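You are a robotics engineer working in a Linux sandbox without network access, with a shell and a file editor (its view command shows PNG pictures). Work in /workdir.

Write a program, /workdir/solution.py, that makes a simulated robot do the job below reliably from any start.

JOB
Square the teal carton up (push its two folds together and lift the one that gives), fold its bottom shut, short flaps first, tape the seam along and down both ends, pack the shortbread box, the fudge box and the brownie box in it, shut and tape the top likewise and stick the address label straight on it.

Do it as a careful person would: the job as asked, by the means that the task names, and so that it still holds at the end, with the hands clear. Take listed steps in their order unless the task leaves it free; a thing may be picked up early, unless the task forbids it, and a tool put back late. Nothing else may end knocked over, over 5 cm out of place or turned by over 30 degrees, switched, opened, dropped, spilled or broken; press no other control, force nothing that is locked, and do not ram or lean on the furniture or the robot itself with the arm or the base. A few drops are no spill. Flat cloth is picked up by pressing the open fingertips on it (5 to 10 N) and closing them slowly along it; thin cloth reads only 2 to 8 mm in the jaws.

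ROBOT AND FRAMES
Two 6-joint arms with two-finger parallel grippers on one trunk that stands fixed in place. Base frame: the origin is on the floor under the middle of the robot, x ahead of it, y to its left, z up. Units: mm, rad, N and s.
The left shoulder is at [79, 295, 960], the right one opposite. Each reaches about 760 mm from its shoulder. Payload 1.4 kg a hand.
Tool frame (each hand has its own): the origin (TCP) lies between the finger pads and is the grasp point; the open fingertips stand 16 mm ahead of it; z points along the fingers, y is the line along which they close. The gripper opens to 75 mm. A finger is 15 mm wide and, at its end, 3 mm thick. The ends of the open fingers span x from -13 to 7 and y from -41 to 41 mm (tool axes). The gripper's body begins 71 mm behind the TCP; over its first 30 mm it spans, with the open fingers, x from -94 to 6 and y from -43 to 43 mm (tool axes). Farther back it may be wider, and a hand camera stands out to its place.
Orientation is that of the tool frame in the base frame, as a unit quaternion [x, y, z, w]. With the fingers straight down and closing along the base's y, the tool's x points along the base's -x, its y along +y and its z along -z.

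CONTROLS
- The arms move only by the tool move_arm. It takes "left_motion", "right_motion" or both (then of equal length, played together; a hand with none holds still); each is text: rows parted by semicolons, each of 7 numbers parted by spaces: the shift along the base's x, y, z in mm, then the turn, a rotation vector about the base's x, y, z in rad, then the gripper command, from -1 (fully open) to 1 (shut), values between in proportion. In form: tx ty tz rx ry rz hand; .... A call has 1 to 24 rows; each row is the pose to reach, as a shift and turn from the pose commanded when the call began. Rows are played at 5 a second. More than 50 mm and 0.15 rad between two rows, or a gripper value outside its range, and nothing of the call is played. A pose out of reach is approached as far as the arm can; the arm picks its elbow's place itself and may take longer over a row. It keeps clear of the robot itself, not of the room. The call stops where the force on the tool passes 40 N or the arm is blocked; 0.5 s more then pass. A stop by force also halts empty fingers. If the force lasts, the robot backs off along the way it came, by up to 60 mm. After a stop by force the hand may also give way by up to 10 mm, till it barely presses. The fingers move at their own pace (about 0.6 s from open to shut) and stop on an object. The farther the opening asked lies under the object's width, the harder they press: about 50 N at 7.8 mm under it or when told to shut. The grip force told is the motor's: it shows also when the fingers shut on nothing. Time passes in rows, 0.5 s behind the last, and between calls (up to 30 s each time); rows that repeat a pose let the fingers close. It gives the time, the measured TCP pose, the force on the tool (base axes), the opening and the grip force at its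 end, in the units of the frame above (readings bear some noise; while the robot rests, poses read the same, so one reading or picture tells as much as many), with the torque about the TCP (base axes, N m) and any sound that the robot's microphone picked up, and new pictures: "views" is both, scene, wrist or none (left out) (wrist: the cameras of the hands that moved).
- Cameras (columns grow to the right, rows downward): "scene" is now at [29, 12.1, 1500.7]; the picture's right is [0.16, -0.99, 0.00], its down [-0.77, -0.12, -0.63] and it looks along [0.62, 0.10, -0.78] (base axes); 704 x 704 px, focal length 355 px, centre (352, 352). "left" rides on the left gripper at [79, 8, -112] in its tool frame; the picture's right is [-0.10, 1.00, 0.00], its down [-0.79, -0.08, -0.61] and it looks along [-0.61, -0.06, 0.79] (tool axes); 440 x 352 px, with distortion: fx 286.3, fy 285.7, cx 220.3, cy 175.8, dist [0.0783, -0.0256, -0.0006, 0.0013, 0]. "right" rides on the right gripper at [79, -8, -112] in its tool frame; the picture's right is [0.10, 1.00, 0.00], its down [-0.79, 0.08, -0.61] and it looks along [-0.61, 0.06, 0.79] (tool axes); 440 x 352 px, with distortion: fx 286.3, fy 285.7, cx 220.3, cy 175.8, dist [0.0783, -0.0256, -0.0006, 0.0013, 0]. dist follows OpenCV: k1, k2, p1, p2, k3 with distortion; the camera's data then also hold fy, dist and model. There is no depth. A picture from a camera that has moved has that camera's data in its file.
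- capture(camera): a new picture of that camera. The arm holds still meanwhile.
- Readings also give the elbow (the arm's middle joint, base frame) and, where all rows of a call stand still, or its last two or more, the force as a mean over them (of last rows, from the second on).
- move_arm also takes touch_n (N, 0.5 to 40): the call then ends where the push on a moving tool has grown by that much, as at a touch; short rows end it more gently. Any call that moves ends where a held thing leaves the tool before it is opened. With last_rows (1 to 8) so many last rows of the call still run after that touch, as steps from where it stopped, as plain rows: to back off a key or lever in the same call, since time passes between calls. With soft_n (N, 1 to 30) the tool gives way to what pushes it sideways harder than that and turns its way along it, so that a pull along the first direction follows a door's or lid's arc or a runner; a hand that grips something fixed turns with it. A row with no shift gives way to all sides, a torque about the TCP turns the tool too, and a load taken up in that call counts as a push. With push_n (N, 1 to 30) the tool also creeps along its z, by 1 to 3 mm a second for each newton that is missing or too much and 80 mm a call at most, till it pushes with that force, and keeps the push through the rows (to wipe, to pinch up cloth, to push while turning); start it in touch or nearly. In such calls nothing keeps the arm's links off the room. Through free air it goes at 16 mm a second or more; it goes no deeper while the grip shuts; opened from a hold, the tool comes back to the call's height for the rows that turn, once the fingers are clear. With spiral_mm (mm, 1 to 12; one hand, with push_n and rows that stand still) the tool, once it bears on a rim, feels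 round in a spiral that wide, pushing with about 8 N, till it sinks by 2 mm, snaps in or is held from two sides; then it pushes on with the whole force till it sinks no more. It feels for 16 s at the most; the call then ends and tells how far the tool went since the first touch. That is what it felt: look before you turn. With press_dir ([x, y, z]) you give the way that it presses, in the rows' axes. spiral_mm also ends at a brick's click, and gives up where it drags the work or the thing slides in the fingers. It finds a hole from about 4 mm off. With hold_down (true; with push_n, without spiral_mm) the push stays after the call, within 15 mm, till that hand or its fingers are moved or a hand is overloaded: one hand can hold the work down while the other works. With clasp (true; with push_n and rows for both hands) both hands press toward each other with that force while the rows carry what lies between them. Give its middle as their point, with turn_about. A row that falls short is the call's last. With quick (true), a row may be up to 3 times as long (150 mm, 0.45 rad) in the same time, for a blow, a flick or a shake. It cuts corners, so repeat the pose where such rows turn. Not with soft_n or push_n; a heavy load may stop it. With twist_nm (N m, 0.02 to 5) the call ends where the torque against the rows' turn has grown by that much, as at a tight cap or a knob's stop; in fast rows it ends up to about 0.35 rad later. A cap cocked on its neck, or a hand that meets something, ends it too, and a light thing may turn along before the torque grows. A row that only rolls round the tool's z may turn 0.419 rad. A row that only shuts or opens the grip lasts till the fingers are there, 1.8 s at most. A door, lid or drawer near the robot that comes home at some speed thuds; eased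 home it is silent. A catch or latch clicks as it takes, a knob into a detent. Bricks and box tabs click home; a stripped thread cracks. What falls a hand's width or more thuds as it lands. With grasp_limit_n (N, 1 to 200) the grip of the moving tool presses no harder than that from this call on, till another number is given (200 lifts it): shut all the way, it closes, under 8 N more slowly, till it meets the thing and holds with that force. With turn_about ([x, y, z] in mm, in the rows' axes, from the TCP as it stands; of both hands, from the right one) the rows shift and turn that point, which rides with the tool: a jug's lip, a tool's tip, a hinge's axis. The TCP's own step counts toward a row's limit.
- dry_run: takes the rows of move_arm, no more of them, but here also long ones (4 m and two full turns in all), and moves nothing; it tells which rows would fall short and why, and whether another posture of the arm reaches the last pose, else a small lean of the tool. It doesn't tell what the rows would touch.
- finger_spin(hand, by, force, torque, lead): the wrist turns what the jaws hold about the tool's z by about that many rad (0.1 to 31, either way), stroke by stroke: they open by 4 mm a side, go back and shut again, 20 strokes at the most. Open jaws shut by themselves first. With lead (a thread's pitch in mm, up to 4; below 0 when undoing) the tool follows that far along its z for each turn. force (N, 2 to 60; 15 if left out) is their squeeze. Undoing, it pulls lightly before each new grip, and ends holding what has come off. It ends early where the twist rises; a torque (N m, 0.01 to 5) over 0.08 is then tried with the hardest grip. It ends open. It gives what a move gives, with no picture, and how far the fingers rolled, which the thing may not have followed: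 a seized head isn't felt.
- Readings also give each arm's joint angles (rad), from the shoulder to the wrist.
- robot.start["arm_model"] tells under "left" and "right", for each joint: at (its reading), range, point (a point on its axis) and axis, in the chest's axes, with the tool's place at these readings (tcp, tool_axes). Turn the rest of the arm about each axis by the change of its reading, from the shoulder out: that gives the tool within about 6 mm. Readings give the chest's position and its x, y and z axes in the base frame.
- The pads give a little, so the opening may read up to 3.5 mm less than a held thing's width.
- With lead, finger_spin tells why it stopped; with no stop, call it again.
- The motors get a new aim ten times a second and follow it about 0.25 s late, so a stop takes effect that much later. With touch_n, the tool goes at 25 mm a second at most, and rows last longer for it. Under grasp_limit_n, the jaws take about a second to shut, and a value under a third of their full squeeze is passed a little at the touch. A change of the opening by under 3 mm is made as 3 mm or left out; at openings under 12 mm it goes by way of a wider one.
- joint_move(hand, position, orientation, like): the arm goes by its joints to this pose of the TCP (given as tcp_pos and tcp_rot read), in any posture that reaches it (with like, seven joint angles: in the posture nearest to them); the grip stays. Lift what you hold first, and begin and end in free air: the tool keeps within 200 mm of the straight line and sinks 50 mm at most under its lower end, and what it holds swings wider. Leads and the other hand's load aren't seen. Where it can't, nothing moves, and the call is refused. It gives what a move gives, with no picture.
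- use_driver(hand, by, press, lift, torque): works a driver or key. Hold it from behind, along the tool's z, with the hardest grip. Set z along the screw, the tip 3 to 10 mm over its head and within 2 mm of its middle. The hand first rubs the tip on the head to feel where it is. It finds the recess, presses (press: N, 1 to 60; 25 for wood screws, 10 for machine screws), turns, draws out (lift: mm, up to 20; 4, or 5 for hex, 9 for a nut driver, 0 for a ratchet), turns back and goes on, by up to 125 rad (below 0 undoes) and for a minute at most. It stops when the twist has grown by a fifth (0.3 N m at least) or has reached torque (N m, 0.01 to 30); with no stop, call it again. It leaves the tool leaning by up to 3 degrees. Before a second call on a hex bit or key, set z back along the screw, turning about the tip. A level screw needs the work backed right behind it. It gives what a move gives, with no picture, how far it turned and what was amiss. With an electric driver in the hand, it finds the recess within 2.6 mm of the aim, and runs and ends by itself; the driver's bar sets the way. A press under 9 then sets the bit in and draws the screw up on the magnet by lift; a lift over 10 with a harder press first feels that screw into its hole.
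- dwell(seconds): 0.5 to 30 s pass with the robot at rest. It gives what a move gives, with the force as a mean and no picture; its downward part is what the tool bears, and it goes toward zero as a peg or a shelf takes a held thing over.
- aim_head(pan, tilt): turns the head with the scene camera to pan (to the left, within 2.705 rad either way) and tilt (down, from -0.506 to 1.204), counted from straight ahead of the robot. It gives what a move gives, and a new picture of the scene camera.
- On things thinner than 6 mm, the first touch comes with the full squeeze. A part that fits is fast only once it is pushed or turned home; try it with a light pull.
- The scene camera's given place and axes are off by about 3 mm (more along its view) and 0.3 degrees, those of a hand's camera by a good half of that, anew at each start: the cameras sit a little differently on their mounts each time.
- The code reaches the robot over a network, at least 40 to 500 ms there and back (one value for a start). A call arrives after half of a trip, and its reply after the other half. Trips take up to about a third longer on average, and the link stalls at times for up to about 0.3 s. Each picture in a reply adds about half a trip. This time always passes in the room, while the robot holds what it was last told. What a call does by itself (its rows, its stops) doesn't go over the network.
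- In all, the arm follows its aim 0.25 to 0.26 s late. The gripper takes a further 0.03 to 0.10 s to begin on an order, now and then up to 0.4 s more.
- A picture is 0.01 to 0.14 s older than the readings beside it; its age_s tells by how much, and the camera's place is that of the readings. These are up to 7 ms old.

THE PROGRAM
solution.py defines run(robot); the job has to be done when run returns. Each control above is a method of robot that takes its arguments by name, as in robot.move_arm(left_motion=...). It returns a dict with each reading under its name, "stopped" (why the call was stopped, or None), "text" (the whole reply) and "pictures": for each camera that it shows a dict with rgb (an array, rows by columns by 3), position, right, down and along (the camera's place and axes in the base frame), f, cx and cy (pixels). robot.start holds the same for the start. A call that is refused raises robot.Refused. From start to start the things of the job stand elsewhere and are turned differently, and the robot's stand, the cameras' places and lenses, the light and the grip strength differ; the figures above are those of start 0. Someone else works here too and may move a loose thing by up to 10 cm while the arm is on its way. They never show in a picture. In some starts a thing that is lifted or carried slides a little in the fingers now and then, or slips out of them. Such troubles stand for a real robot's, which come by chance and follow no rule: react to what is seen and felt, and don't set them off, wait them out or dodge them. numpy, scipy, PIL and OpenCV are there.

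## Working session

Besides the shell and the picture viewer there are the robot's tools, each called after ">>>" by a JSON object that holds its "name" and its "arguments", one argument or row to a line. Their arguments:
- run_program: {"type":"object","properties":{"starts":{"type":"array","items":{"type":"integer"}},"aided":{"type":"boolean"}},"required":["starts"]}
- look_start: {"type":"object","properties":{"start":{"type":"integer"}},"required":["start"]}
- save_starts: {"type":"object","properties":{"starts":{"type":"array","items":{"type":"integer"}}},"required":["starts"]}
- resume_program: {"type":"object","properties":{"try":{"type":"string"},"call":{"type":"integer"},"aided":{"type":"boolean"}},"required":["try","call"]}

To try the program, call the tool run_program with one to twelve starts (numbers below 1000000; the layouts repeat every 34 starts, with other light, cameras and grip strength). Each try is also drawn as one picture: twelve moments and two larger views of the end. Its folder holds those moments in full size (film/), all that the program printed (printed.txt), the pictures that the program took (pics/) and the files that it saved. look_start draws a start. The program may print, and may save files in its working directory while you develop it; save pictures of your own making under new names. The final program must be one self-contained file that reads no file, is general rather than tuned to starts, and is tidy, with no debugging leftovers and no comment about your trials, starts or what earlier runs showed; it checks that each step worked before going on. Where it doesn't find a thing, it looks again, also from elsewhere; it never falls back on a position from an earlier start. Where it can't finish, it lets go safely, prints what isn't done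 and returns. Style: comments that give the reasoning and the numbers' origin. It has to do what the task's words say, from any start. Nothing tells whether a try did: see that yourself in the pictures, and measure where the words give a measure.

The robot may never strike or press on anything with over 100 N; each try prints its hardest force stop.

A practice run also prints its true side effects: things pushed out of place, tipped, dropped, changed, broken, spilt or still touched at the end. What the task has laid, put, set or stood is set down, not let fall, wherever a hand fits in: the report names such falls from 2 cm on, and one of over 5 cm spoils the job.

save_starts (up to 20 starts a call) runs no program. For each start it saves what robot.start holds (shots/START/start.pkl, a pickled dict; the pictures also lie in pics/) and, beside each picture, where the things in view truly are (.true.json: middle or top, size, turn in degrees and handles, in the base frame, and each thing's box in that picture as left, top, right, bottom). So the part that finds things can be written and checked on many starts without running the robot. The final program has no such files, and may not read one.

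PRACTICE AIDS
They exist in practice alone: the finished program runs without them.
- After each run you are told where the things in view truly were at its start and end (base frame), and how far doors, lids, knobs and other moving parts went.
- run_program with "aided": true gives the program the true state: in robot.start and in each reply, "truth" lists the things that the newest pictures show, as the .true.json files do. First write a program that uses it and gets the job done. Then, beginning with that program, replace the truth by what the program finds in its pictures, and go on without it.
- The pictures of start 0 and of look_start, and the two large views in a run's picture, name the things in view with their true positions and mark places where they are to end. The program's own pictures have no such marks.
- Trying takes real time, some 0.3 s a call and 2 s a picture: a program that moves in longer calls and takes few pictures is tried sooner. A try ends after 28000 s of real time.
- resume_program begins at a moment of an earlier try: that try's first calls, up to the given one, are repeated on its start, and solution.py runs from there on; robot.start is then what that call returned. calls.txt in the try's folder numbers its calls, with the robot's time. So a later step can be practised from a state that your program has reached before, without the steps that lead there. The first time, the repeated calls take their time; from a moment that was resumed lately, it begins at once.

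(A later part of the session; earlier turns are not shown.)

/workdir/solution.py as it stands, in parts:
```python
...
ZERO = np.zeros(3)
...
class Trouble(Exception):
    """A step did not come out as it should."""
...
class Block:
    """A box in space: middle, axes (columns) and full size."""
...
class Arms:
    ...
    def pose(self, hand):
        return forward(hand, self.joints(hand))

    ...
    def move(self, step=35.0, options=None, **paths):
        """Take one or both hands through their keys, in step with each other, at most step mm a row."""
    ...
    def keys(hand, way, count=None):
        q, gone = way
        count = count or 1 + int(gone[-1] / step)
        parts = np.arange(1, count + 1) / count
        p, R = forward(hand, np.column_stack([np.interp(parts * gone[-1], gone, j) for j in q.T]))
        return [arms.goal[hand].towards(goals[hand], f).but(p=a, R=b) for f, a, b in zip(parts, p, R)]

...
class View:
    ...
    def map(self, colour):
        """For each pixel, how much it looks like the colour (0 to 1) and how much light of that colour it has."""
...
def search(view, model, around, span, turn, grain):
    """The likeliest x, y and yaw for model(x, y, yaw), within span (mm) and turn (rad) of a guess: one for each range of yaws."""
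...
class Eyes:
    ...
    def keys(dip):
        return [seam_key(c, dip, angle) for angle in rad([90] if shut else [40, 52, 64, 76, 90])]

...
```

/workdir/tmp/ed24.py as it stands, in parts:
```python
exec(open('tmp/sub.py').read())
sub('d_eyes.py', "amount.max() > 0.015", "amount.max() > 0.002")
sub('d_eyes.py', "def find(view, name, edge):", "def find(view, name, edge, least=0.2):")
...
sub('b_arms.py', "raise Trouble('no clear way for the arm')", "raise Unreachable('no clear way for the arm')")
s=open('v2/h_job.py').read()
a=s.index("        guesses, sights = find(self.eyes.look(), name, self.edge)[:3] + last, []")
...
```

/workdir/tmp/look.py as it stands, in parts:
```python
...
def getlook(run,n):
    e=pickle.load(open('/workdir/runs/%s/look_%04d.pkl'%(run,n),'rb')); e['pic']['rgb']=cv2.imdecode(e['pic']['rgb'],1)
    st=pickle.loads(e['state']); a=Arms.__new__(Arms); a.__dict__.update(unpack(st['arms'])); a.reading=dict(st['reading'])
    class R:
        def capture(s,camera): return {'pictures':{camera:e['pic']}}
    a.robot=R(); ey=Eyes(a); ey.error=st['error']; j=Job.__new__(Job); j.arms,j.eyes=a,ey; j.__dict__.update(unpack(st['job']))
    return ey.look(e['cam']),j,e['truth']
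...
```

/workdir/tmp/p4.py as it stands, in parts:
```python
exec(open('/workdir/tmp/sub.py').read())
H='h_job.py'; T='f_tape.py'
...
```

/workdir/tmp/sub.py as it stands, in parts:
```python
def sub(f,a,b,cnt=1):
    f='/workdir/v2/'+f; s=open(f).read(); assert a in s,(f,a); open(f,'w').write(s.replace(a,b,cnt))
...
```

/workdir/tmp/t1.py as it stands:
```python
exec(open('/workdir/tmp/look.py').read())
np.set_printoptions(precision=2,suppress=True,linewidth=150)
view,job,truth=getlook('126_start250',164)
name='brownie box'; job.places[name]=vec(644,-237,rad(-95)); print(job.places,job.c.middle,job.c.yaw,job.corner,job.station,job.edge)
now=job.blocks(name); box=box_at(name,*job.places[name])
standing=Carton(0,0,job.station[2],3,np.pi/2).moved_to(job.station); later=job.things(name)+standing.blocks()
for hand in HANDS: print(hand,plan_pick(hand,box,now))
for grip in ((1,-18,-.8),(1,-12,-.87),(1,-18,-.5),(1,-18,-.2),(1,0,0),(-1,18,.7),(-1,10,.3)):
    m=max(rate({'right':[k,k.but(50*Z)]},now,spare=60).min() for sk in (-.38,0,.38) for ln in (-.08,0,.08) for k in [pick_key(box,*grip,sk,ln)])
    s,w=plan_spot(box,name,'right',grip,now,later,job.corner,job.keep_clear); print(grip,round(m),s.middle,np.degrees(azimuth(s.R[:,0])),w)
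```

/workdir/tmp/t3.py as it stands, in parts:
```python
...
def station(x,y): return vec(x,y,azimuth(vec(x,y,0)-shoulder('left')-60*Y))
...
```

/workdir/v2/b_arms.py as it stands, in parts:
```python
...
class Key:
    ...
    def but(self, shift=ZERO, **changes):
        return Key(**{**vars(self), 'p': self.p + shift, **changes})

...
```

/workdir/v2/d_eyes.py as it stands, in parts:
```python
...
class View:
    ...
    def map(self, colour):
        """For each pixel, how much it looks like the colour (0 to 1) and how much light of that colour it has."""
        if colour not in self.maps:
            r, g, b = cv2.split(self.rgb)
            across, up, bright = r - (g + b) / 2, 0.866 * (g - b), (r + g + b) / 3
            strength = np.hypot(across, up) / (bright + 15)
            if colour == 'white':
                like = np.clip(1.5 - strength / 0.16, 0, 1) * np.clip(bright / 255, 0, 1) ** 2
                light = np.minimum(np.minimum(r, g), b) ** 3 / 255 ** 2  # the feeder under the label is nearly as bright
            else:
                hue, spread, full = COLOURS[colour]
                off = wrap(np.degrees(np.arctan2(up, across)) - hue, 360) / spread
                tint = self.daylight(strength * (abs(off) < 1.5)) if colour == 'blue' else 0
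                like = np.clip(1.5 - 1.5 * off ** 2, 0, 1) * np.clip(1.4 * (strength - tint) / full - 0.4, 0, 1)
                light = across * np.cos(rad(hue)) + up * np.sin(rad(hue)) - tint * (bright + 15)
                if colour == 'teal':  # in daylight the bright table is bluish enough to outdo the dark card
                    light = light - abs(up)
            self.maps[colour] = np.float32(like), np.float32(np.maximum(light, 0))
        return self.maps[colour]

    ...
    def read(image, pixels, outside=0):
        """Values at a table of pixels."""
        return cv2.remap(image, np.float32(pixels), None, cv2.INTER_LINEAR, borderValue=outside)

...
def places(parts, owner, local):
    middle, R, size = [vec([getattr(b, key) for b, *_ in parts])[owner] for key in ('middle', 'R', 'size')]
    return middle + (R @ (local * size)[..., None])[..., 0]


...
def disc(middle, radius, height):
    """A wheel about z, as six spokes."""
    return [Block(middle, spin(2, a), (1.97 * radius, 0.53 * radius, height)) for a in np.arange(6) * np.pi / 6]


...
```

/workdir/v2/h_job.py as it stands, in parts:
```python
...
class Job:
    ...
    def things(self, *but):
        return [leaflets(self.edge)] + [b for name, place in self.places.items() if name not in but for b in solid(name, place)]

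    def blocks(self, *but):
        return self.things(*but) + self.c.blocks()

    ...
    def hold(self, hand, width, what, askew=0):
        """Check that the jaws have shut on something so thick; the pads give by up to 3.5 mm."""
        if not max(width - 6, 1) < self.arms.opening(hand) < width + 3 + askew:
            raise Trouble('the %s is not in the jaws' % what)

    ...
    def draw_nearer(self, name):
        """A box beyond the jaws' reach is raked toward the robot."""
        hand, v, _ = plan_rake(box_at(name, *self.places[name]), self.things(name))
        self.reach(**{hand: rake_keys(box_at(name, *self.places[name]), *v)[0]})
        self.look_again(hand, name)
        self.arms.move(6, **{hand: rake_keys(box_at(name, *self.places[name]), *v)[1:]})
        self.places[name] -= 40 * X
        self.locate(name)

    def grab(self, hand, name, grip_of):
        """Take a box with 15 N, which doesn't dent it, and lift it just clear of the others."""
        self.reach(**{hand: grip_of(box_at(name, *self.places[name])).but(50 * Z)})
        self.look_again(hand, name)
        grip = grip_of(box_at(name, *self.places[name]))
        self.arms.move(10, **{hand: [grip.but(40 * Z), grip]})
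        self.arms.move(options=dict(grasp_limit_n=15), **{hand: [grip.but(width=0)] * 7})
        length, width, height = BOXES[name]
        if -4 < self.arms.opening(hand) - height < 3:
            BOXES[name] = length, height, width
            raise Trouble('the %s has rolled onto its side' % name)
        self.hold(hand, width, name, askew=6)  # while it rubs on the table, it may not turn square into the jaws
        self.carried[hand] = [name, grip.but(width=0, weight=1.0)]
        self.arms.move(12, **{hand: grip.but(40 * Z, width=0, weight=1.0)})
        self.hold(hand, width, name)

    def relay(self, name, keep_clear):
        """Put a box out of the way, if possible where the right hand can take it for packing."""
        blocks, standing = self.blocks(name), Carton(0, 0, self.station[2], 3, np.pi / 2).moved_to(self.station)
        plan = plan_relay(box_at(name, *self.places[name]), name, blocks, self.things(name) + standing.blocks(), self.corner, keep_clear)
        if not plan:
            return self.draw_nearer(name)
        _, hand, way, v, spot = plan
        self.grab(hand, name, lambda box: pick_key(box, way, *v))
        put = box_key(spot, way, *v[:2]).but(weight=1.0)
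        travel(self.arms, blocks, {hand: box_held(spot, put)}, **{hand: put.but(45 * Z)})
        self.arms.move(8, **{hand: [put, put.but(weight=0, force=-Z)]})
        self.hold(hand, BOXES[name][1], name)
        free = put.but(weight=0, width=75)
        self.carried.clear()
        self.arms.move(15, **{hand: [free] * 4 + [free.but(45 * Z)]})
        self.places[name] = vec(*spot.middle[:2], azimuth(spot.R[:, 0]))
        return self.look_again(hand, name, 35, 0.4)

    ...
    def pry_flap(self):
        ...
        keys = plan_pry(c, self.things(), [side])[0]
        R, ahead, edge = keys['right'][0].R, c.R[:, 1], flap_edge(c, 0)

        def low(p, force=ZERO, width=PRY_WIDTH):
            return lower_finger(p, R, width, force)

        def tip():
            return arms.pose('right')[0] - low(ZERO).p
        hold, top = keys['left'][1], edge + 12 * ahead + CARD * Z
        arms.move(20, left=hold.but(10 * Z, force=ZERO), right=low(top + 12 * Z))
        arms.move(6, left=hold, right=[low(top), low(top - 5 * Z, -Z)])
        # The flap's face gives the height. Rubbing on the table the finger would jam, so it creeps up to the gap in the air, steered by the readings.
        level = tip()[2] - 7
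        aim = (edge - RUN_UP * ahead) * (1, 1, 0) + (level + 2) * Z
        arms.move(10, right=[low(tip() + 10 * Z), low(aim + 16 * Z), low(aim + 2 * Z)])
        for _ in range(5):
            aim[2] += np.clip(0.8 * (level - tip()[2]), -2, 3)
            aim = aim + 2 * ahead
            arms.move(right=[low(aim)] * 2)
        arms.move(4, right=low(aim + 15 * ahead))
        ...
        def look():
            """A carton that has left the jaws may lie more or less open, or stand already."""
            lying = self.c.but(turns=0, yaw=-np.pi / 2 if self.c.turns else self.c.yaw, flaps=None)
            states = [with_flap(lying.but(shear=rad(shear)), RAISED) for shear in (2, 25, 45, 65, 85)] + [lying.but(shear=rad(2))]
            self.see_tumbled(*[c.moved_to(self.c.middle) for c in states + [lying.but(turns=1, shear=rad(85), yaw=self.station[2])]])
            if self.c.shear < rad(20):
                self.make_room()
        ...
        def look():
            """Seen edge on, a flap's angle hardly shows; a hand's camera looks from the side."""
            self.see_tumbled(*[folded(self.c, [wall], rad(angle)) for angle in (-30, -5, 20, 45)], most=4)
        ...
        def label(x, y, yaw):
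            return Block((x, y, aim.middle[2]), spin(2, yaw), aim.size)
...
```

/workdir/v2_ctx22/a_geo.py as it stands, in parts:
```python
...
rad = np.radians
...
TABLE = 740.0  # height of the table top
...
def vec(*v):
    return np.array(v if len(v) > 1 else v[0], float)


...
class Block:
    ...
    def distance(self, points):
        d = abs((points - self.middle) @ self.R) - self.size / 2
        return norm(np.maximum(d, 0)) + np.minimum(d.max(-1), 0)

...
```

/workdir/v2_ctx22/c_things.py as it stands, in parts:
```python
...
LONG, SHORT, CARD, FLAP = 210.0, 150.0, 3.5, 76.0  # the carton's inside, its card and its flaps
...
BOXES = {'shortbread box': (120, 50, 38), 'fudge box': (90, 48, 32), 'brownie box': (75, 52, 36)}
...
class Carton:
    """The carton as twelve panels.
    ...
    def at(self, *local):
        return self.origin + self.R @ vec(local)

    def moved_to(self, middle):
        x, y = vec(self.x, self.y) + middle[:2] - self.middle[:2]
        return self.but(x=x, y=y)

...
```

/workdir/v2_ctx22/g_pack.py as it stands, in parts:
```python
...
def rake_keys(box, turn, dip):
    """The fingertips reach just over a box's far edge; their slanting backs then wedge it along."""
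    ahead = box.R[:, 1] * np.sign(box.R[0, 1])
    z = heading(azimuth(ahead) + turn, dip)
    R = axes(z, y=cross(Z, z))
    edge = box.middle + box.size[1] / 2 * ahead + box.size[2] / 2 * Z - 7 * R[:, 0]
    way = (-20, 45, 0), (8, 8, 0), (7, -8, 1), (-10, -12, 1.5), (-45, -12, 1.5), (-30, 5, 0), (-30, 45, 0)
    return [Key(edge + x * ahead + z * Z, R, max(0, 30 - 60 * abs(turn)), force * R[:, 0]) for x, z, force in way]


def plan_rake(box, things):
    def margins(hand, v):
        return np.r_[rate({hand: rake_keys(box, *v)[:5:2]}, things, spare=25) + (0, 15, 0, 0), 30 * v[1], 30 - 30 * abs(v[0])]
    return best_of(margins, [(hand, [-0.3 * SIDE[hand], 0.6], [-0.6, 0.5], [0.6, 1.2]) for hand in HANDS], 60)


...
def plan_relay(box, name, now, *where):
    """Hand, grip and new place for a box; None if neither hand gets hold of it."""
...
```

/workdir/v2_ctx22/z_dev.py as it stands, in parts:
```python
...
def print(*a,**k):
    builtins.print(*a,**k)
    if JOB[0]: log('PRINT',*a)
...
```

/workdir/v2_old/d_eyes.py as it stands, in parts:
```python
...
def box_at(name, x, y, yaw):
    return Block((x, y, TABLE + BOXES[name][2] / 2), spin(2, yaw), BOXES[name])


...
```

View /workdir/tmp/s.png

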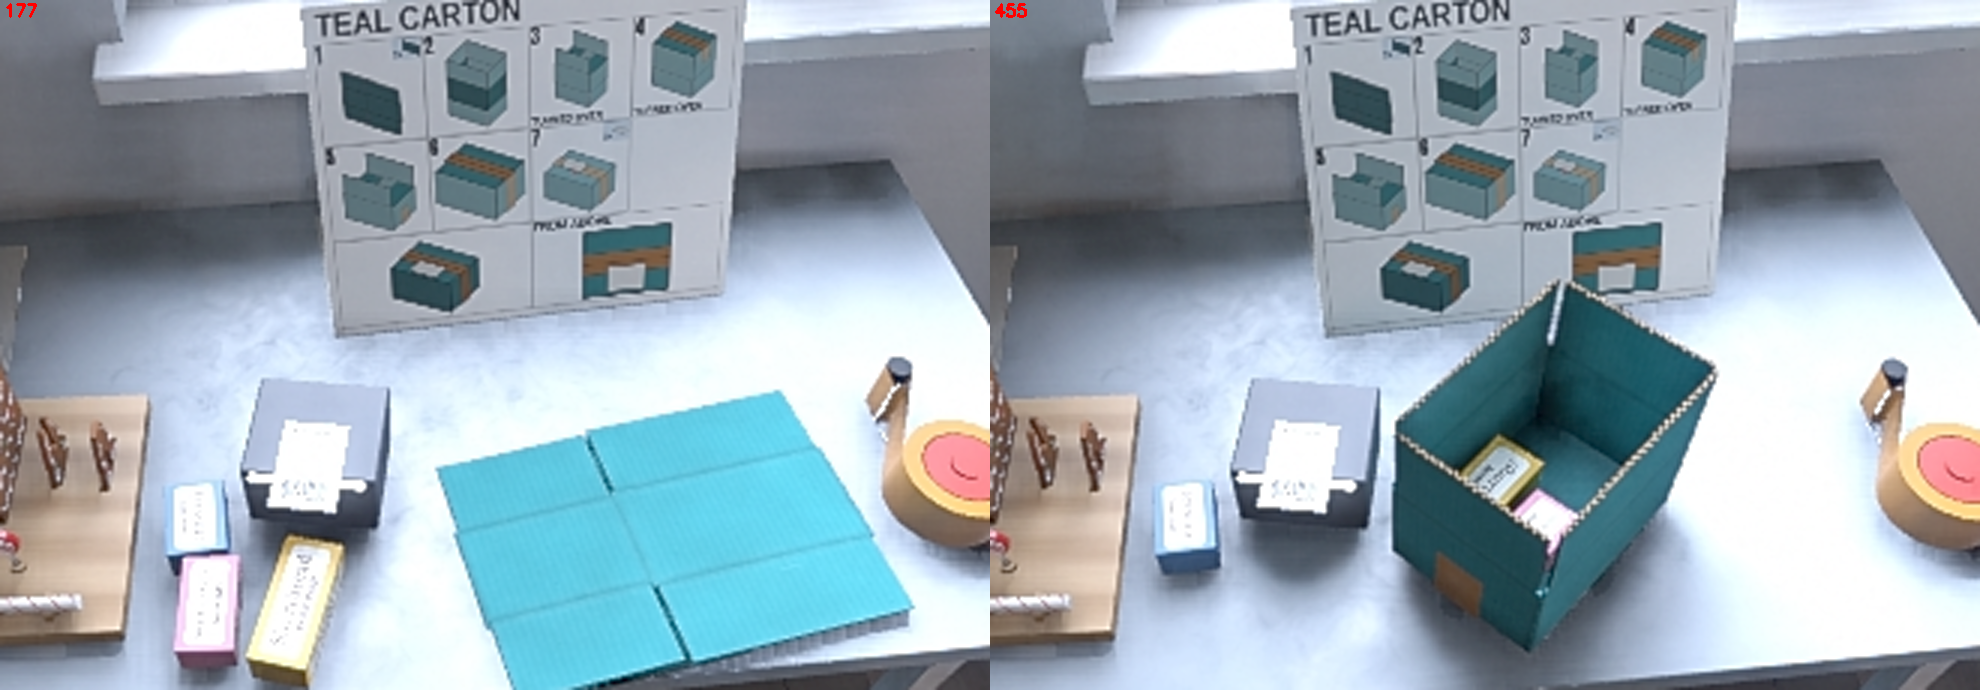

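```bash
cd /workdir; cat tmp/o0.txt tmp/o1.txt; cat >> tmp/t1.py <<'E'
print(job.gun_home,job.gun_work,job.flat.middle,job.flat.yaw)
def show(keep):
  for x in np.arange(700,340,-20):
    row=''
    for y in np.arange(330,-720,-15):
        p=vec(x,y,TABLE+18)
        row+='#' if min(b.distance(p) for b in now)<8 else next((str(min(i,9)) for i,b in enumerate(keep) if b.distance(p)<8),'.')
    print(x,row)
show(job.keep_clear[-3:]+job.keep_clear[:-3]); print(len(job.keep_clear))
E
OMP_NUM_THREADS=1 python3 tmp/t1.py | tail -22; sed -n 1,136p v2/c_things.py | grep -n -A45 'def gun_at'; grep -n 'gun\|slide' runs/126_start250/log.txt | head -20 | cut -c1-150
```

```text
126_start267 647 [np.float64(0.0), np.float64(0.89), np.float64(0.89)]
126_start267 658 [np.float64(0.0), np.float64(1.0), np.float64(0.97)]
126_start267 771 [np.float64(0.0), np.float64(1.0), np.float64(1.0)]
0 41 0.888 3 [0, 0, 0, 0, 0, 0, 0, 0, 0, 0, 0, 0, 0, 0, 0, 0, 0, 0, 0, 0, 0, 0, 0, 0]
1 41 0.958 0 [0, 0, 0, 0, 0, 0, 0, 0, 0, 0, 0, 0, 0, 0, 0, 0, 0, 0, 0, 0, 0, 0, 0, 0]
2 41 0.957 0 [0, 0, 0, 0, 0, 0, 0, 0, 0, 0, 0, 0, 0, 0, 0, 0, 0, 0, 0, 0, 0, 0, 0, 0]
0 34 0.947 0 [0, 0, 0, 0, 0, 0, 0, 0, 0, 0, 0, 0, 0, 0, 0, 0, 0, 0, 0, 0, 0, 0, 0, 0]
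1 34 0.947 0 [0, 0, 0, 0, 0, 0, 0, 0, 0, 0, 0, 0, 0, 0, 0, 0, 0, 0, 0, 0, 0, 0, 0, 0]
2 34 0.947 0 [0, 0, 0, 0, 0, 0, 0, 0, 0, 0, 0, 0, 0, 0, 0, 0, 0, 0, 0, 0, 0, 0, 0, 0]
(-1, 18, 0.7) -2 [380.   192.99 758.  ] -80.00000000000003 -230.33800084279585
(-1, 10, 0.3) 2 [380.   192.99 758.  ] -80.00000000000003 -207.935754673512
[ 530.09 -586.06    0.2 ] [ 460.27 -587.01    0.61] [ 475.   -267.01  746.12] -1.3962634015954636
700 ........................2222222222222222222222........................
680 ############............2222222222222222222222.............99999......
660 ############............2222222222222222222222..............9999......
640 ############.......#....2222222222222222222222..00000.....9999999.....
620 ############......#######222222222222222000000########...99999999.....
600 ############......#########222222000##################...###99999.....
580 ############.....##########000000000##################..#####999......
560 ############.....#########0000000000##################.9######99......
540 ############.....#########0000000000###################.9######99.....
520 ############.....#########0000000000###################999#####99.....
500 ############........######0000000000###################.########9.....
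480 ############.##....###..600000000000#############################.....
460 ############.####..####.660000000000###################.#########.....
440 ############.####.#####.770000000000###################0.########9....
420 ############.####.#####..70000000000###################0..####.###....
400 .............#########....0000000000###################0...#...9###...
380 .............#########....00000000000##################0.......99###..
360 .................####......0000000000#############00.............9###.
21
105:def gun_at(x, y, yaw):
106-    """The roller and axes of the gun lying with its centre of gravity at x, y."""
107-    return vec(x, y, TABLE + 29) - spin(2, yaw) @ GUN_CENTRE, spin(2, yaw)
108-
109-
110-def label_at(x, y, yaw):
111-    """The label on its feeder, whose edge it overhangs by 20 mm toward -x."""
112-    return Block((x, y, TABLE + 75), spin(2, yaw), (90, 56, 0.3))
113-
114-
115-def tray_at(x, y, yaw, height=16):
116-    """The wooden tray of another job, to the left."""
117-    return Block((x, y, TABLE + height / 2), spin(2, yaw), (260, 190, height))
118-
119-
120-def solid(name, place):
121-    """The blocks that a thing at its place takes up."""
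122-    if name in BOXES:
123-        return [box_at(name, *place)]
124-    if name == 'tape gun':
125-        return [block.placed(*gun_at(*place)) for block in GUN]
126-    if name == 'label':
127-        label = label_at(*place)
128-        return [Block(label.at(38, 0, -37.5), label.R, (118, 120, 75)), label]
129-    return [tray_at(*place, 105)]  # with the biscuits that stand on it
130-
131-
132-DEPTH = 400.0  # of the free part of the table; behind it the leaflets lean back
133-
134-
135-def leaflets(edge):
136-    return Block((edge + DEPTH + 60, 0, TABLE + 130), spin(1, rad(23)), (10, 2000, 290))
17:59 locate tape gun 530,-587,11 true 541,-580,769,11
28:89 again right tape gun 547,-583,11 true 541,-580,769,11
30:91   hold tape gun 21.8
32:94    plan_slide 42,35,60,59,63,105,74,22,45
35:105    plan_slide 39,37,61,64,61,104,71,22,43
38:116    plan_slide 42,36,61,69,56,103,84,23,42
41:128    plan_slide 42,36,61,59,61,104,57,23,45
71:177    plan_slide 49,59,65,62,63,105,83,26,44
160:325 again right tape gun 458,-587,36 true 475,-584,769,37
161:327   hold tape gun 21.8
162:330   hold tape gun 21.8
```

```bash
cd /workdir; python3 - <<'E'
exec(open('/workdir/tmp/sub.py').read())
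sub('d_eyes.py',"""            across, up, bright = r - (g + b) / 2, 0.866 * (g - b), (r + g + b) / 3
            strength = np.hypot(across, up) / (bright + 15)
""","""            bright = (r + g + b) / 3
            if colour == 'white':  # the tint of a highlight means little
                r, g, b = cv2.split(np.minimum(self.rgb, 250))
            across, up = r - (g + b) / 2, 0.866 * (g - b)
            strength = np.hypot(across, up) / (bright + 15)
""")
sub('d_eyes.py',"light = np.minimum(np.minimum(r, g), b) ** 3 / 255 ** 2","light = self.rgb.min(2) ** 3 / 255 ** 2")
sub('g_pack.py',"""    ahead = box.R[:, 1] * np.sign(box.R[0, 1])
""","""    k = np.argmax(abs(box.R[0, :2]))
    ahead = box.R[:, k] * np.sign(box.R[0, k])
""")
sub('g_pack.py',"edge = box.middle + box.size[1] / 2 * ahead","edge = box.middle + box.size[k] / 2 * ahead")
sub('h_job.py',"free = put.but(weight=0, width=75)","free = put.but(weight=0, width=BOXES[name][1] + 18)")
sub('h_job.py',"A box beyond the jaws' reach is raked toward the robot.","A box beyond the jaws' reach, or hemmed in, is raked toward the robot.")
E
cat tmp/vlib.py | head -20; cat > tmp/t1.py <<'E'
exec(open('/workdir/tmp/look.py').read())
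np.set_printoptions(precision=2,suppress=True,linewidth=150)
view,job,truth=getlook('126_start250',455)
name='brownie box'; print(job.places)
for x in (513,470,430):
    job.places[name]=vec(x,115,rad(181)); box=box_at(name,*job.places[name])
    standing=Carton(0,0,job.station[2],3,np.pi/2).moved_to(job.station)
    p=plan_relay(box,name,job.blocks(name),job.things(name)+standing.blocks(),job.corner,disc(job.c.middle,150,400))
    print(x,plan_rake(box,job.things(name)),p and (p[:4],p[4].middle))
E
OMP_NUM_THREADS=1 python3 tmp/t1.py; grep -h 'locate brownie' runs/12[3-6]_*/log.txt | awk '{split($5,a,","); if (a[1]>600) print $5}' | tr '\n' ' '
```

```text
exec(open('/workdir/tmp/lib2.py').read()); exec(open('/workdir/v2/x_dev.py').read())
def load(d):
    D=pickle.load(open(d+'/data.pkl','rb'))
    for e in D: e['pic']['rgb']=cv2.imdecode(e['pic']['rgb'],1); e['T']={t['name']:t for t in e['truth'] or []}
    return D
def given(p): return vec(p['position']),axes(vec(p['along']),x=vec(p['right']))
def draw(v,parts,reach=3,sc=2,box=None):
    im=cv2.resize(np.uint8(np.clip(v.rgb*np.where(v.hidden[...,None],0.5,1),0,255))[...,::-1].copy(),None,fx=sc,fy=sc,interpolation=cv2.INTER_CUBIC)
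    o,l,n,px,f=v.edges(parts,reach); h=v.pixels(places(parts,o,l)); P=lambda p: tuple(np.int32((p+0.5)*sc*16-8).tolist())
    for a,b,g in zip(h,px,f):
        if g: cv2.line(im,P(a),P(b),(0,255,255),1,16,4)
        cv2.circle(im,P(a),16,(255,0,255) if g else (0,0,255),-1,16,4)
    return im if box is None else im[int(box[1]*sc):int(box[3]*sc),int(box[0]*sc):int(box[2]*sc)]
def sheet(ims,cols,out='/workdir/tmp/s.png'):
    H=max(i.shape[0] for i in ims);W=max(i.shape[1] for i in ims); ims=[cv2.copyMakeBorder(i,0,H-i.shape[0],0,W-i.shape[1],0) for i in ims]
    while len(ims)%cols: ims.append(ims[0]*0)
    cv2.imwrite(out,np.vstack([np.hstack(ims[i:i+cols]) for i in range(0,len(ims),cols)]))
class Replay:
    "arms stand-in for a saved picture"
    def __init__(s): s.zero={h:np.zeros(6) for h in HANDS}; s.robot=s
{'tray': array([550.52, 258.93,  -0.  ]), 'label': array([526.12,  17.6 ,  -0.23]), 'tape gun': array([ 457.72, -587.34,    0.63]), 'brownie box': array([513.9 , 117.14,   3.17])}
513 ('left', array([0.11, 1.18]), array([ 72.77,  21.54,  69.53, 110.15,  35.43,  26.63])) None
470 ('left', array([0.12, 1.13]), array([ 96.88,  21.94,  68.76, 110.28,  33.84,  26.43])) ((np.float64(58.88368524597185), 'right', 1, array([-6.5 , -0.87,  0.38, -0.08])), array([420.  ,  72.99, 758.  ]))
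430 ('left', array([0.19, 1.12]), array([101.31,  24.38,  68.69, 111.34,  33.7 ,  24.2 ])) ((np.float64(69.78220051353314), 'left', 1, array([-1.06, -0.87,  0.38, -0.03])), array([420.  ,  72.99, 758.  ]))
677,-86,-82 638,-97,-82 697,-114,-78 654,-127,-79 614,-133,100 617,-113,-89 604,-99,92 681,-86,-82 640,-97,-81 601,-107,-82 616,-117,-89 642,75,10 664,-61,93 622,-65,94 669,-127,90 633,-123,89 635,-143,93 689,-244,-94 644,-243,-96 624,-67,-76 603,-113,-89 612,-118,-90 640,78,11 666,-53,94 619,-63,92 668,-125,90 628,-124,-92 691,-238,-93 644,-238,-94 617,-115,-89 657,-169,-90 618,-175,87 624,-64,-75 689,-234,-93 644,-237,-95 605,-120,89 639,78,11 666,-60,-87 623,-63,91 672,-121,90 630,-121,-88 
```

```bash
cd /workdir; sed -n '/===== 2/,/===== 3/p' runs/126_start195/log.txt | cut -c1-210 | grep -v 'carton [0-9]\|  fit' | head -90; sed -n '/===== 6/,/===== 7/p' runs/126_start195/log.txt | cut -c1-210 | grep -v 'carton [0-9]\|  fit' | head -60
```

```text
115 ===== 2 square the carton up 293.1
115 SWING
115 PRY_FLAP
115    plan_pry 45,31,26,16,29,66,35,29,37,12
118    plan_pry 62,34,28,14,25,67,36,29,37,10
119    m1 aim [-0.  12.  15.5] tip [-0.1 11.4 13.6] dip 54 push 1,-2,2 F 2,0,-3 LF -1,1,2
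120    m2 aim [-0.  12.  -1.5] tip [ 1.5  5.9 -6.1] dip 55 push 0,0,0 F 0,1,4 LF -4,-3,16
121    m3 aim [  0.  -16.   -9.4] tip [  1.3 -15.8  -8.8] dip 53 push -1,1,-2 F 0,-2,12 LF -3,-3,16
122    m4 aim [ -0.  -14.  -13.4] tip [  2.  -15.3  -9.5] dip 53 push -3,6,-8 F 4,-15,24 LF -3,-3,15
123    ! stopped in row 2 (right hand): the force on the tool passed its limit at 44 N (the readings are from after the stop); the commanded pose is now the measured one
123 PRINT trying again: stopped in row 2 (right hand): the force on the tool passed its limit at 44 N (the readings are from after the stop); the commanded pose is now the measured one
123 LET_GO
138 tumbled 480,-207 y-90 t0 s2 f0,0,0,0
138 SWING
138 PRY_FLAP
138    plan_pry 43,31,27,15,28,66,34,28,37,12
141    plan_pry 57,34,30,14,25,67,35,27,37,10
142    m1 aim [ 0.  12.  15.5] tip [ 0.1 11.7 14.9] dip 53 push 0,0,0 F -1,0,5 LF 8,11,2
143    m2 aim [ 0.  12.  -1.5] tip [-0.1  5.1 -7. ] dip 55 push 1,-2,2 F 0,1,5 LF 4,5,16
144    m3 aim [ -0.  -16.  -10.3] tip [  1.3 -17.8  -8.9] dip 53 push -2,5,-8 F 4,-6,12 LF 3,4,15
145    m4 aim [ -0.  -14.  -14.3] tip [  2.4 -16.2  -9.1] dip 53 push -4,9,-14 F 4,-15,25 LF 1,3,16
146    ! stopped in row 2 (right hand): the force on the tool passed its limit at 48 N (the readings are from after the stop); the commanded pose is now the measured one
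146 PRINT trying again: stopped in row 2 (right hand): the force on the tool passed its limit at 48 N (the readings are from after the stop); the commanded pose is now the measured one
146 LET_GO
161 tumbled 484,-212 y-91 t0 s2 f0,0,0,0
161 SLIDE_FLAT
161    plan_slide 49,51,76,64,79,107,86,30,45
171 SWING
171 PRY_FLAP
171    plan_pry 43,31,27,15,28,66,35,28,37,13
174    plan_pry 44,35,29,14,26,67,36,30,37,11
175    m1 aim [ 0.  12.  15.5] tip [ 0.9 11.8 15.3] dip 53 push 0,1,-1 F -2,0,4 LF 1,1,2
176    m2 aim [ 0.  12.  -1.5] tip [ 2.2  5.  -6.1] dip 55 push 0,1,-1 F 0,1,5 LF -4,-3,16
177    ! stopped in row 6 (right hand): the force on the tool passed its limit at 40 N (the readings are from after the stop); the commanded pose is now the measured one
177 PRINT trying again: stopped in row 6 (right hand): the force on the tool passed its limit at 40 N (the readings are from after the stop); the commanded pose is now the measured one
177 LET_GO
192 tumbled 481,-207 y-90 t0 s2 f0,0,0,0
192 SWING
192 PRY_FLAP
192    plan_pry 42,33,25,15,29,66,36,29,37,13
195    plan_pry 48,33,31,14,25,67,37,29,37,10
196    m1 aim [ 0.  12.  15.5] tip [-0.2 11.2 14.5] dip 54 push 1,-2,2 F 1,1,4 LF -3,-2,4
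197    m2 aim [ 0.  12.  -1.5] tip [ 0.6  3.9 -5. ] dip 55 push -1,2,-3 F -1,-1,2 LF 1,5,16
198    m3 aim [ -0.  -16.   -8.4] tip [  0.2 -18.1  -8.7] dip 54 push 0,1,0 F 1,0,5 LF 0,3,16
199    m4 aim [  0.  -14.  -12.4] tip [  1.3 -16.2  -9.3] dip 54 push -3,6,-8 F 3,-10,20 LF 1,3,16
200    m5 aim [  0.  -12.  -14.4] tip [  1.4 -15.8  -9.3] dip 54 push -4,10,-14 F 3,-15,26 LF 0,3,16
201    ! stopped in row 2 (right hand): the force on the tool passed its limit at 49 N (the readings are from after the stop); the commanded pose is now the measured one
201 PRINT trying again: stopped in row 2 (right hand): the force on the tool passed its limit at 49 N (the readings are from after the stop); the commanded pose is now the measured one
201 LET_GO
216 tumbled 482,-209 y-90 t0 s2 f0,0,0,0
216 SWING
216 PRY_FLAP
216    plan_pry 42,39,21,26,29,81,22,19,22,22
219    plan_pry 39,36,21,23,31,78,21,18,21,20
220    m1 aim [ 0.  12.  15.5] tip [ 1.2 10.2 16.4] dip 47 push 0,3,-3 F -3,-1,1 LF -1,-1,1
221    m2 aim [ 0.  12.  -1.5] tip [ 1.  10.3  4.7] dip 46 push 1,5,-7 F -1,-4,12 LF 3,3,17
222    m3 aim [ -0.  -16.    1.9] tip [  2.6 -19.3   1.4] dip 47 push 0,1,-1 F 0,1,5 LF 3,3,16
223    m4 aim [ -0.  -14.   -2.1] tip [  1.  -14.2  -1.3] dip 47 push 0,1,-1 F 0,-2,4 LF 4,3,15
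224    m5 aim [ -0.  -12.   -2.8] tip [ -1.2 -11.6  -1.9] dip 47 push 0,1,-1 F 0,-2,1 LF 3,3,16
225    m6 aim [ -0. -10.  -3.] tip [-1.1 -9.5 -1.3] dip 46 push 1,2,-2 F 0,-2,4 LF 3,2,16
226    m7 aim [-0.  -8.  -3.7] tip [-1.5 -4.9 -0.7] dip 46 push 0,0,0 F 0,-2,3 LF 2,3,16
227    m8 aim [-0. -6. -5.] tip [-1.1 -4.4 -2.4] dip 46 push 0,1,-1 F 0,-2,3 LF 3,3,17
228    m9 aim [-0.  9. -5.] tip [-0.5  6.2 -4.4] dip 47 push 1,5,-5 F 1,-4,1 LF 2,4,15
229    m10 aim [-0.5  6.2 -1.4] tip [-2.   8.8  3.6] dip 46 push 1,6,-4 F 0,2,-10 LF 2,2,16
230    m11 aim [-1.8 10.3  7.5] tip [-0.2  9.8 10.5] dip 46 push 0,4,-1 F 0,-4,-7 LF 2,2,16
231    m12 aim [-0.  11.5 14.2] tip [-0.2 10.3 14.2] dip 47 push 0,3,1 F -1,-2,-9 LF 2,3,15
232    m13 aim [-0.2 12.1 17.8] tip [-0.5 11.7 19.5] dip 47 push 0,4,2 F 0,-6,-6 LF 2,2,15
233    m14 aim [-0.5 13.4 23.2] tip [-0.4 12.9 25.3] dip 47 push 0,5,1 F 0,-3,-9 LF 2,2,16
234    m15 aim [-0.4 14.6 29. ] tip [ 0.3 14.9 31.2] dip 46 push 0,5,2 F -1,-3,-10 LF 3,3,16
235    m16 aim [ 0.3 16.6 34.9] tip [ 0.4 18.9 40. ] dip 46 push 0,5,1 F 0,-2,-6 LF 2,2,15
237    m17 aim [-0.  16.9 -0.5] tip [-1.  16.   1.8] dip 47 push 1,4,-4 F 0,-3,4 LF 2,1,15
238    m18 aim [-0.  42.9 40.6] tip [ 0.7 42.3 42.2] dip 46 push 1,4,-6 F -3,0,-5 LF 1,2,16
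238   hold flap 2.9
239    m19 aim [ 0. 53. 48.] tip [ 1.  51.8 51.4] dip 60 push 0,1,-4 F 2,-7,2 LF 1,1,16
241    m20 aim [-0.   7.  46.8] tip [-0.6  6.4 49.1] dip 47 push 1,5,-5 F 0,5,-4 LF 1,1,16
245    plan_swing ('-74,60,31,50,-18', 1, '89,23,42,26,94,58,71,53,37,82,41,37,56,57,98,37,75,50')
250   hold flap 2.6
253   hold flap 2.6
259   hold flap 2.6
260 STAND
266 ===== 3 fold the bottom 665.9
433 ===== 6 pack the boxes 1104.1
433 CENTRE
433 PACK_BOX shortbread box
433    plan_pack ((1, -1), '-16,21,50,125,29,82,61,125,38')
433 RELAY shortbread box
433    plan_relay (90, 'right', 1, [-3.13, -0.44, 0.0, 0.0], '334,-327,759')
436 again right shortbread box 321,85,-88 true 320,70,759,-90,0
438   hold shortbread box 49.0
439   hold shortbread box 49.0
442   hold shortbread box 49.0
444 again right shortbread box 321,-326,140 true 322,-327,759,138,0
444    plan_pack ((1, -1), '64,45,50,125,29,81,61,125,39')
446 again right shortbread box 320,-323,140 true 322,-327,759,138,0
448   hold shortbread box 49.3
449   hold shortbread box 49.3
450   hold shortbread box 49.3
451   hold shortbread box 49.3
454 CENTRE
454 PACK_BOX fudge box
454    plan_pack ((-1, -1), '2,-5,42,125,30,82,50,125,30')
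454 RELAY fudge box
454    plan_relay (91, 'left', -1, [-7.24, -0.65, 0.38, 0.08], '354,113,756')
456 again left fudge box 398,118,-55 true 420,112,756,123,0
458   hold fudge box 47.8
459   hold fudge box 47.8
461   hold fudge box 47.3
463 again left fudge box 352,111,-22 true 373,106,756,156,0
463    plan_pack ((1, -1), '42,30,44,125,32,81,52,125,35')
467 again right fudge box 375,113,-22 true 373,106,756,156,0
469   hold fudge box 46.7
470   hold fudge box 46.7
472   hold fudge box 46.7
473   hold fudge box 46.7
474 PRINT trying again: the fudge box did not go down in the carton
474 LET_GO
475 PUT_BACK right
487 locate fudge box 374,109,-23 true 373,105,756,156,0
487 PACK_BOX fudge box
487    plan_pack ((1, -1), '40,27,44,125,32,81,52,125,38')
490 again right fudge box 369,115,-23 true 373,105,756,156,0
492   hold fudge box 46.4
493   hold fudge box 46.4
495   hold fudge box 46.4
496   hold fudge box 46.4
500 CENTRE
500 PACK_BOX brownie box
500    plan_pack ((-1, 1), '48,47,44,125,29,74,52,125,40')
503 again right brownie box 278,-456,80 true 276,-460,758,79,0
505   hold brownie box 51.6
506   hold brownie box 51.6
507   hold brownie box 51.6
508   hold brownie box 51.6
513 ===== 7 fold the top 1353.3
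```

```bash
cd /workdir; for f in runs/12[56]_*/log.txt; do echo -n "$(echo $f | cut -c6-17) "; grep ' m[2-9] aim' $f | sed 's/\[/ /g; s/\]/ /g' | awk '{split($14,p,","); if ($2=="m2") printf "\n      m2 y%s z%s pz%s |", $9,$10,p[3]; else if ($2=="m9") printf " m9 y%s z%s",$9,$10; else printf " %s",p[3]}'; echo; done | grep -v '^12._start[0-9]* *$' | head -60
```

```text
      m2 y5.9 z-6.1 pz0 | -2 -8
      m2 y5.1 z-7. pz2 | -8 -14
      m2 y5. z-6.1 pz-1 |
      m2 y3.9 z-5. pz-3 | 0 -8 -14
      m2 y10.3 z4.7 pz-7 | -1 -1 -1 -2 0 -1 m9 y6.2 z-4.4
      m2 y15.3 z6.7 pz-12 | -3 -1 2 4 3 4 m9 y1.5 z-2.
      m2 y10.3 z3.5 pz-6 | 0 0 -1 -1 -1 0 m9 y2.9 z-4.8
      m2 y10.8 z3. pz-7 | -2 1 1 -2 -2 2 m9 y3.8 z-4.6
      m2 y12.6 z3.1 pz-10 | -3 -2 -1 1 -1 -1 m9 y5.8 z-4.1
      m2 y10.4 z3.6 pz-10 | -1 -1 1 -1 0 0 m9 y4.7 z-3.3
      m2 y10.3 z3.1 pz-6 | -3 -1 -2 -2 -2 -1 m9 y4.5 z-4.6
      m2 y12.8 z4.1 pz-4 | -1 -1 -2 -2 -3 -2 m9 y2.9 z-3.3
      m2 y10.9 z3. pz-8 | 0 3 3 3 4 3 m9 y6.1 z-4.6
      m2 y11.9 z6.5 pz-7 | 0 0 -1 -2 -1 -2 m9 y3.7 z-1.
      m2 y11.7 z3.8 pz-9 | -2 -2 -1 -1 -2 -2 m9 y2.4 z-4.
      m2 y12.2 z2.6 pz-8 | -2 0 0 -1 -1 -1 m9 y5.2 z-5.2
```

```bash
cd /workdir; python3 - <<'E'
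exec(open('/workdir/tmp/sub.py').read())
sub('h_job.py',"""        hold, top = keys['left'][1], edge + 12 * ahead + CARD * Z
        arms.move(20, left=hold.but(10 * Z, force=ZERO), right=low(top + 12 * Z))
        arms.move(6, left=hold, right=[low(top), low(top - 5 * Z, -Z)])
""","""        hold, inset = keys['left'][1], 13 * ahead + CARD * Z
        for _ in range(3):
            arms.move(20, left=hold.but(10 * Z, force=ZERO), right=low(edge + inset + 12 * Z))
            arms.move(6, left=hold, right=[low(edge + inset), low(edge + inset - 5 * Z, -Z)])
            if tip()[2] > edge[2] - 2:
                break
            arms.move(10, right=low(tip() + 20 * Z))
            edge = edge + 7 * ahead  # the finger has slid off the edge, so that lies farther on
        else:
            raise Trouble('the finger does not find the flap')
""")
sub('h_job.py',"""        self.arms.move(10, **{hand: [grip.but(40 * Z), grip]})
""","""        self.arms.move(7, **{hand: [grip.but(40 * Z), grip]})
        if self.arms.pose(hand)[0][2] > grip.p[2] + 9:
            raise Trouble('a finger has landed on the %s' % name)
""")
sub('c_things.py',"""        return [Block(label.at(38, 0, -37.5), label.R, (118, 120, 75)), label]
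""","""        feeder, bar = Block(label.at(38, 0, -37.5), label.R, (118, 120, 75)), Block(label.at(-25, 0, -3), label.R, (8, 100, 6))
        return [feeder, bar, label]
""")
E
grep -n "solid('label'" v2/*.py | cut -c1-150; cat tmp/sweep.py | head -12; cat v2/[a-i]_*.py > solution.py; python3 - <<'E'
import ast,re
s=open('/workdir/solution.py').read(); t=ast.parse(s)
names=[n.name for n in ast.walk(t) if isinstance(n,(ast.FunctionDef,ast.ClassDef))]+[x.id for n in t.body if isinstance(n,ast.Assign) for y in n.targets for x in ast.walk(y) if isinstance(x,ast.Name)]
print([n for n in names if len(re.findall(r'\b%s\b'%n,s))<2], len(s.splitlines()), max(map(len,s.splitlines())))
print([l for l in s.splitlines() if re.search(r'trial|start \d|layout|debug|open\(|pickle|truth|earlier run',l)])
E
(OMP_NUM_THREADS=1 timeout 200 python3 tmp/sweep.py to2 21 > tmp/o0.txt 2>&1 &) ; OMP_NUM_THREADS=1 timeout 200 python3 tmp/sweep.py 3; cat tmp/o0.txt
```

```text
v2/h_job.py:235:        feeder = solid('label', self.places['label'])[0]
v2/h_job.py:244:        (x, y, _), feeder = self.station, solid('label', self.places['label'])
v2/h_job.py:773:        feeder = solid('label', self.places['label'])[0].corners()[:, 1].min()
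v2/h_job.py:843:        side, dip, _ = plan_label(label, self.c, self.things('label') + solid('label', self.places['label'])[:1])
"""planning-only run of the Job on the layouts: perfect arms, believed = true"""
import sys,traceback
exec(open('/workdir/tmp/lib2.py').read())
class Fake:
    def __init__(s,n):
        s.start=pickle.load(open(f'/workdir/shots/{n}/start.pkl','rb')); s.t=0
        s.P={h:(vec(s.start[h+'_tcp_pos']),Rotation.from_quat(s.start[h+'_tcp_rot']).as_matrix(),-1) for h in SIDE}
    def rep(s):
        r={'stopped':None,'text':'heard rip'}
        for h,(p,R,g) in s.P.items():
            q,_=inverse(h,p+16*R[:,2],R); k=SIDE[h]
            if s.arms and s.arms.pending.get(h) is not None: q=s.arms.pending[h]
['run'] 2816 175
['        trial = np.clip(x + width * rng.standard_normal(len(x)), low, high)', '        value = merit(margins_of(trial)) if width.any() else top', '            x, top = trial, value']
3 e196 y-205 452,-187 ['452,-235,-90 gun 416,-590>381,-555,35 gap 43'] swin11 pry10 pry-4 pry-7 | fR>246,-550:67 bR>386,50:48 slid28 sR>266,-10:90 | pry11 swin11 | | | uprir17 -50,-25,23 | | bend2 | | | pres21 | ok 1015s/81s
21 e196 y-105 452,-181 ['452,-200,-90 gun 416,-490>346,-520,35 gap 43'] | bR>266,-410:60 slid34 | ok 66s/16s
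```

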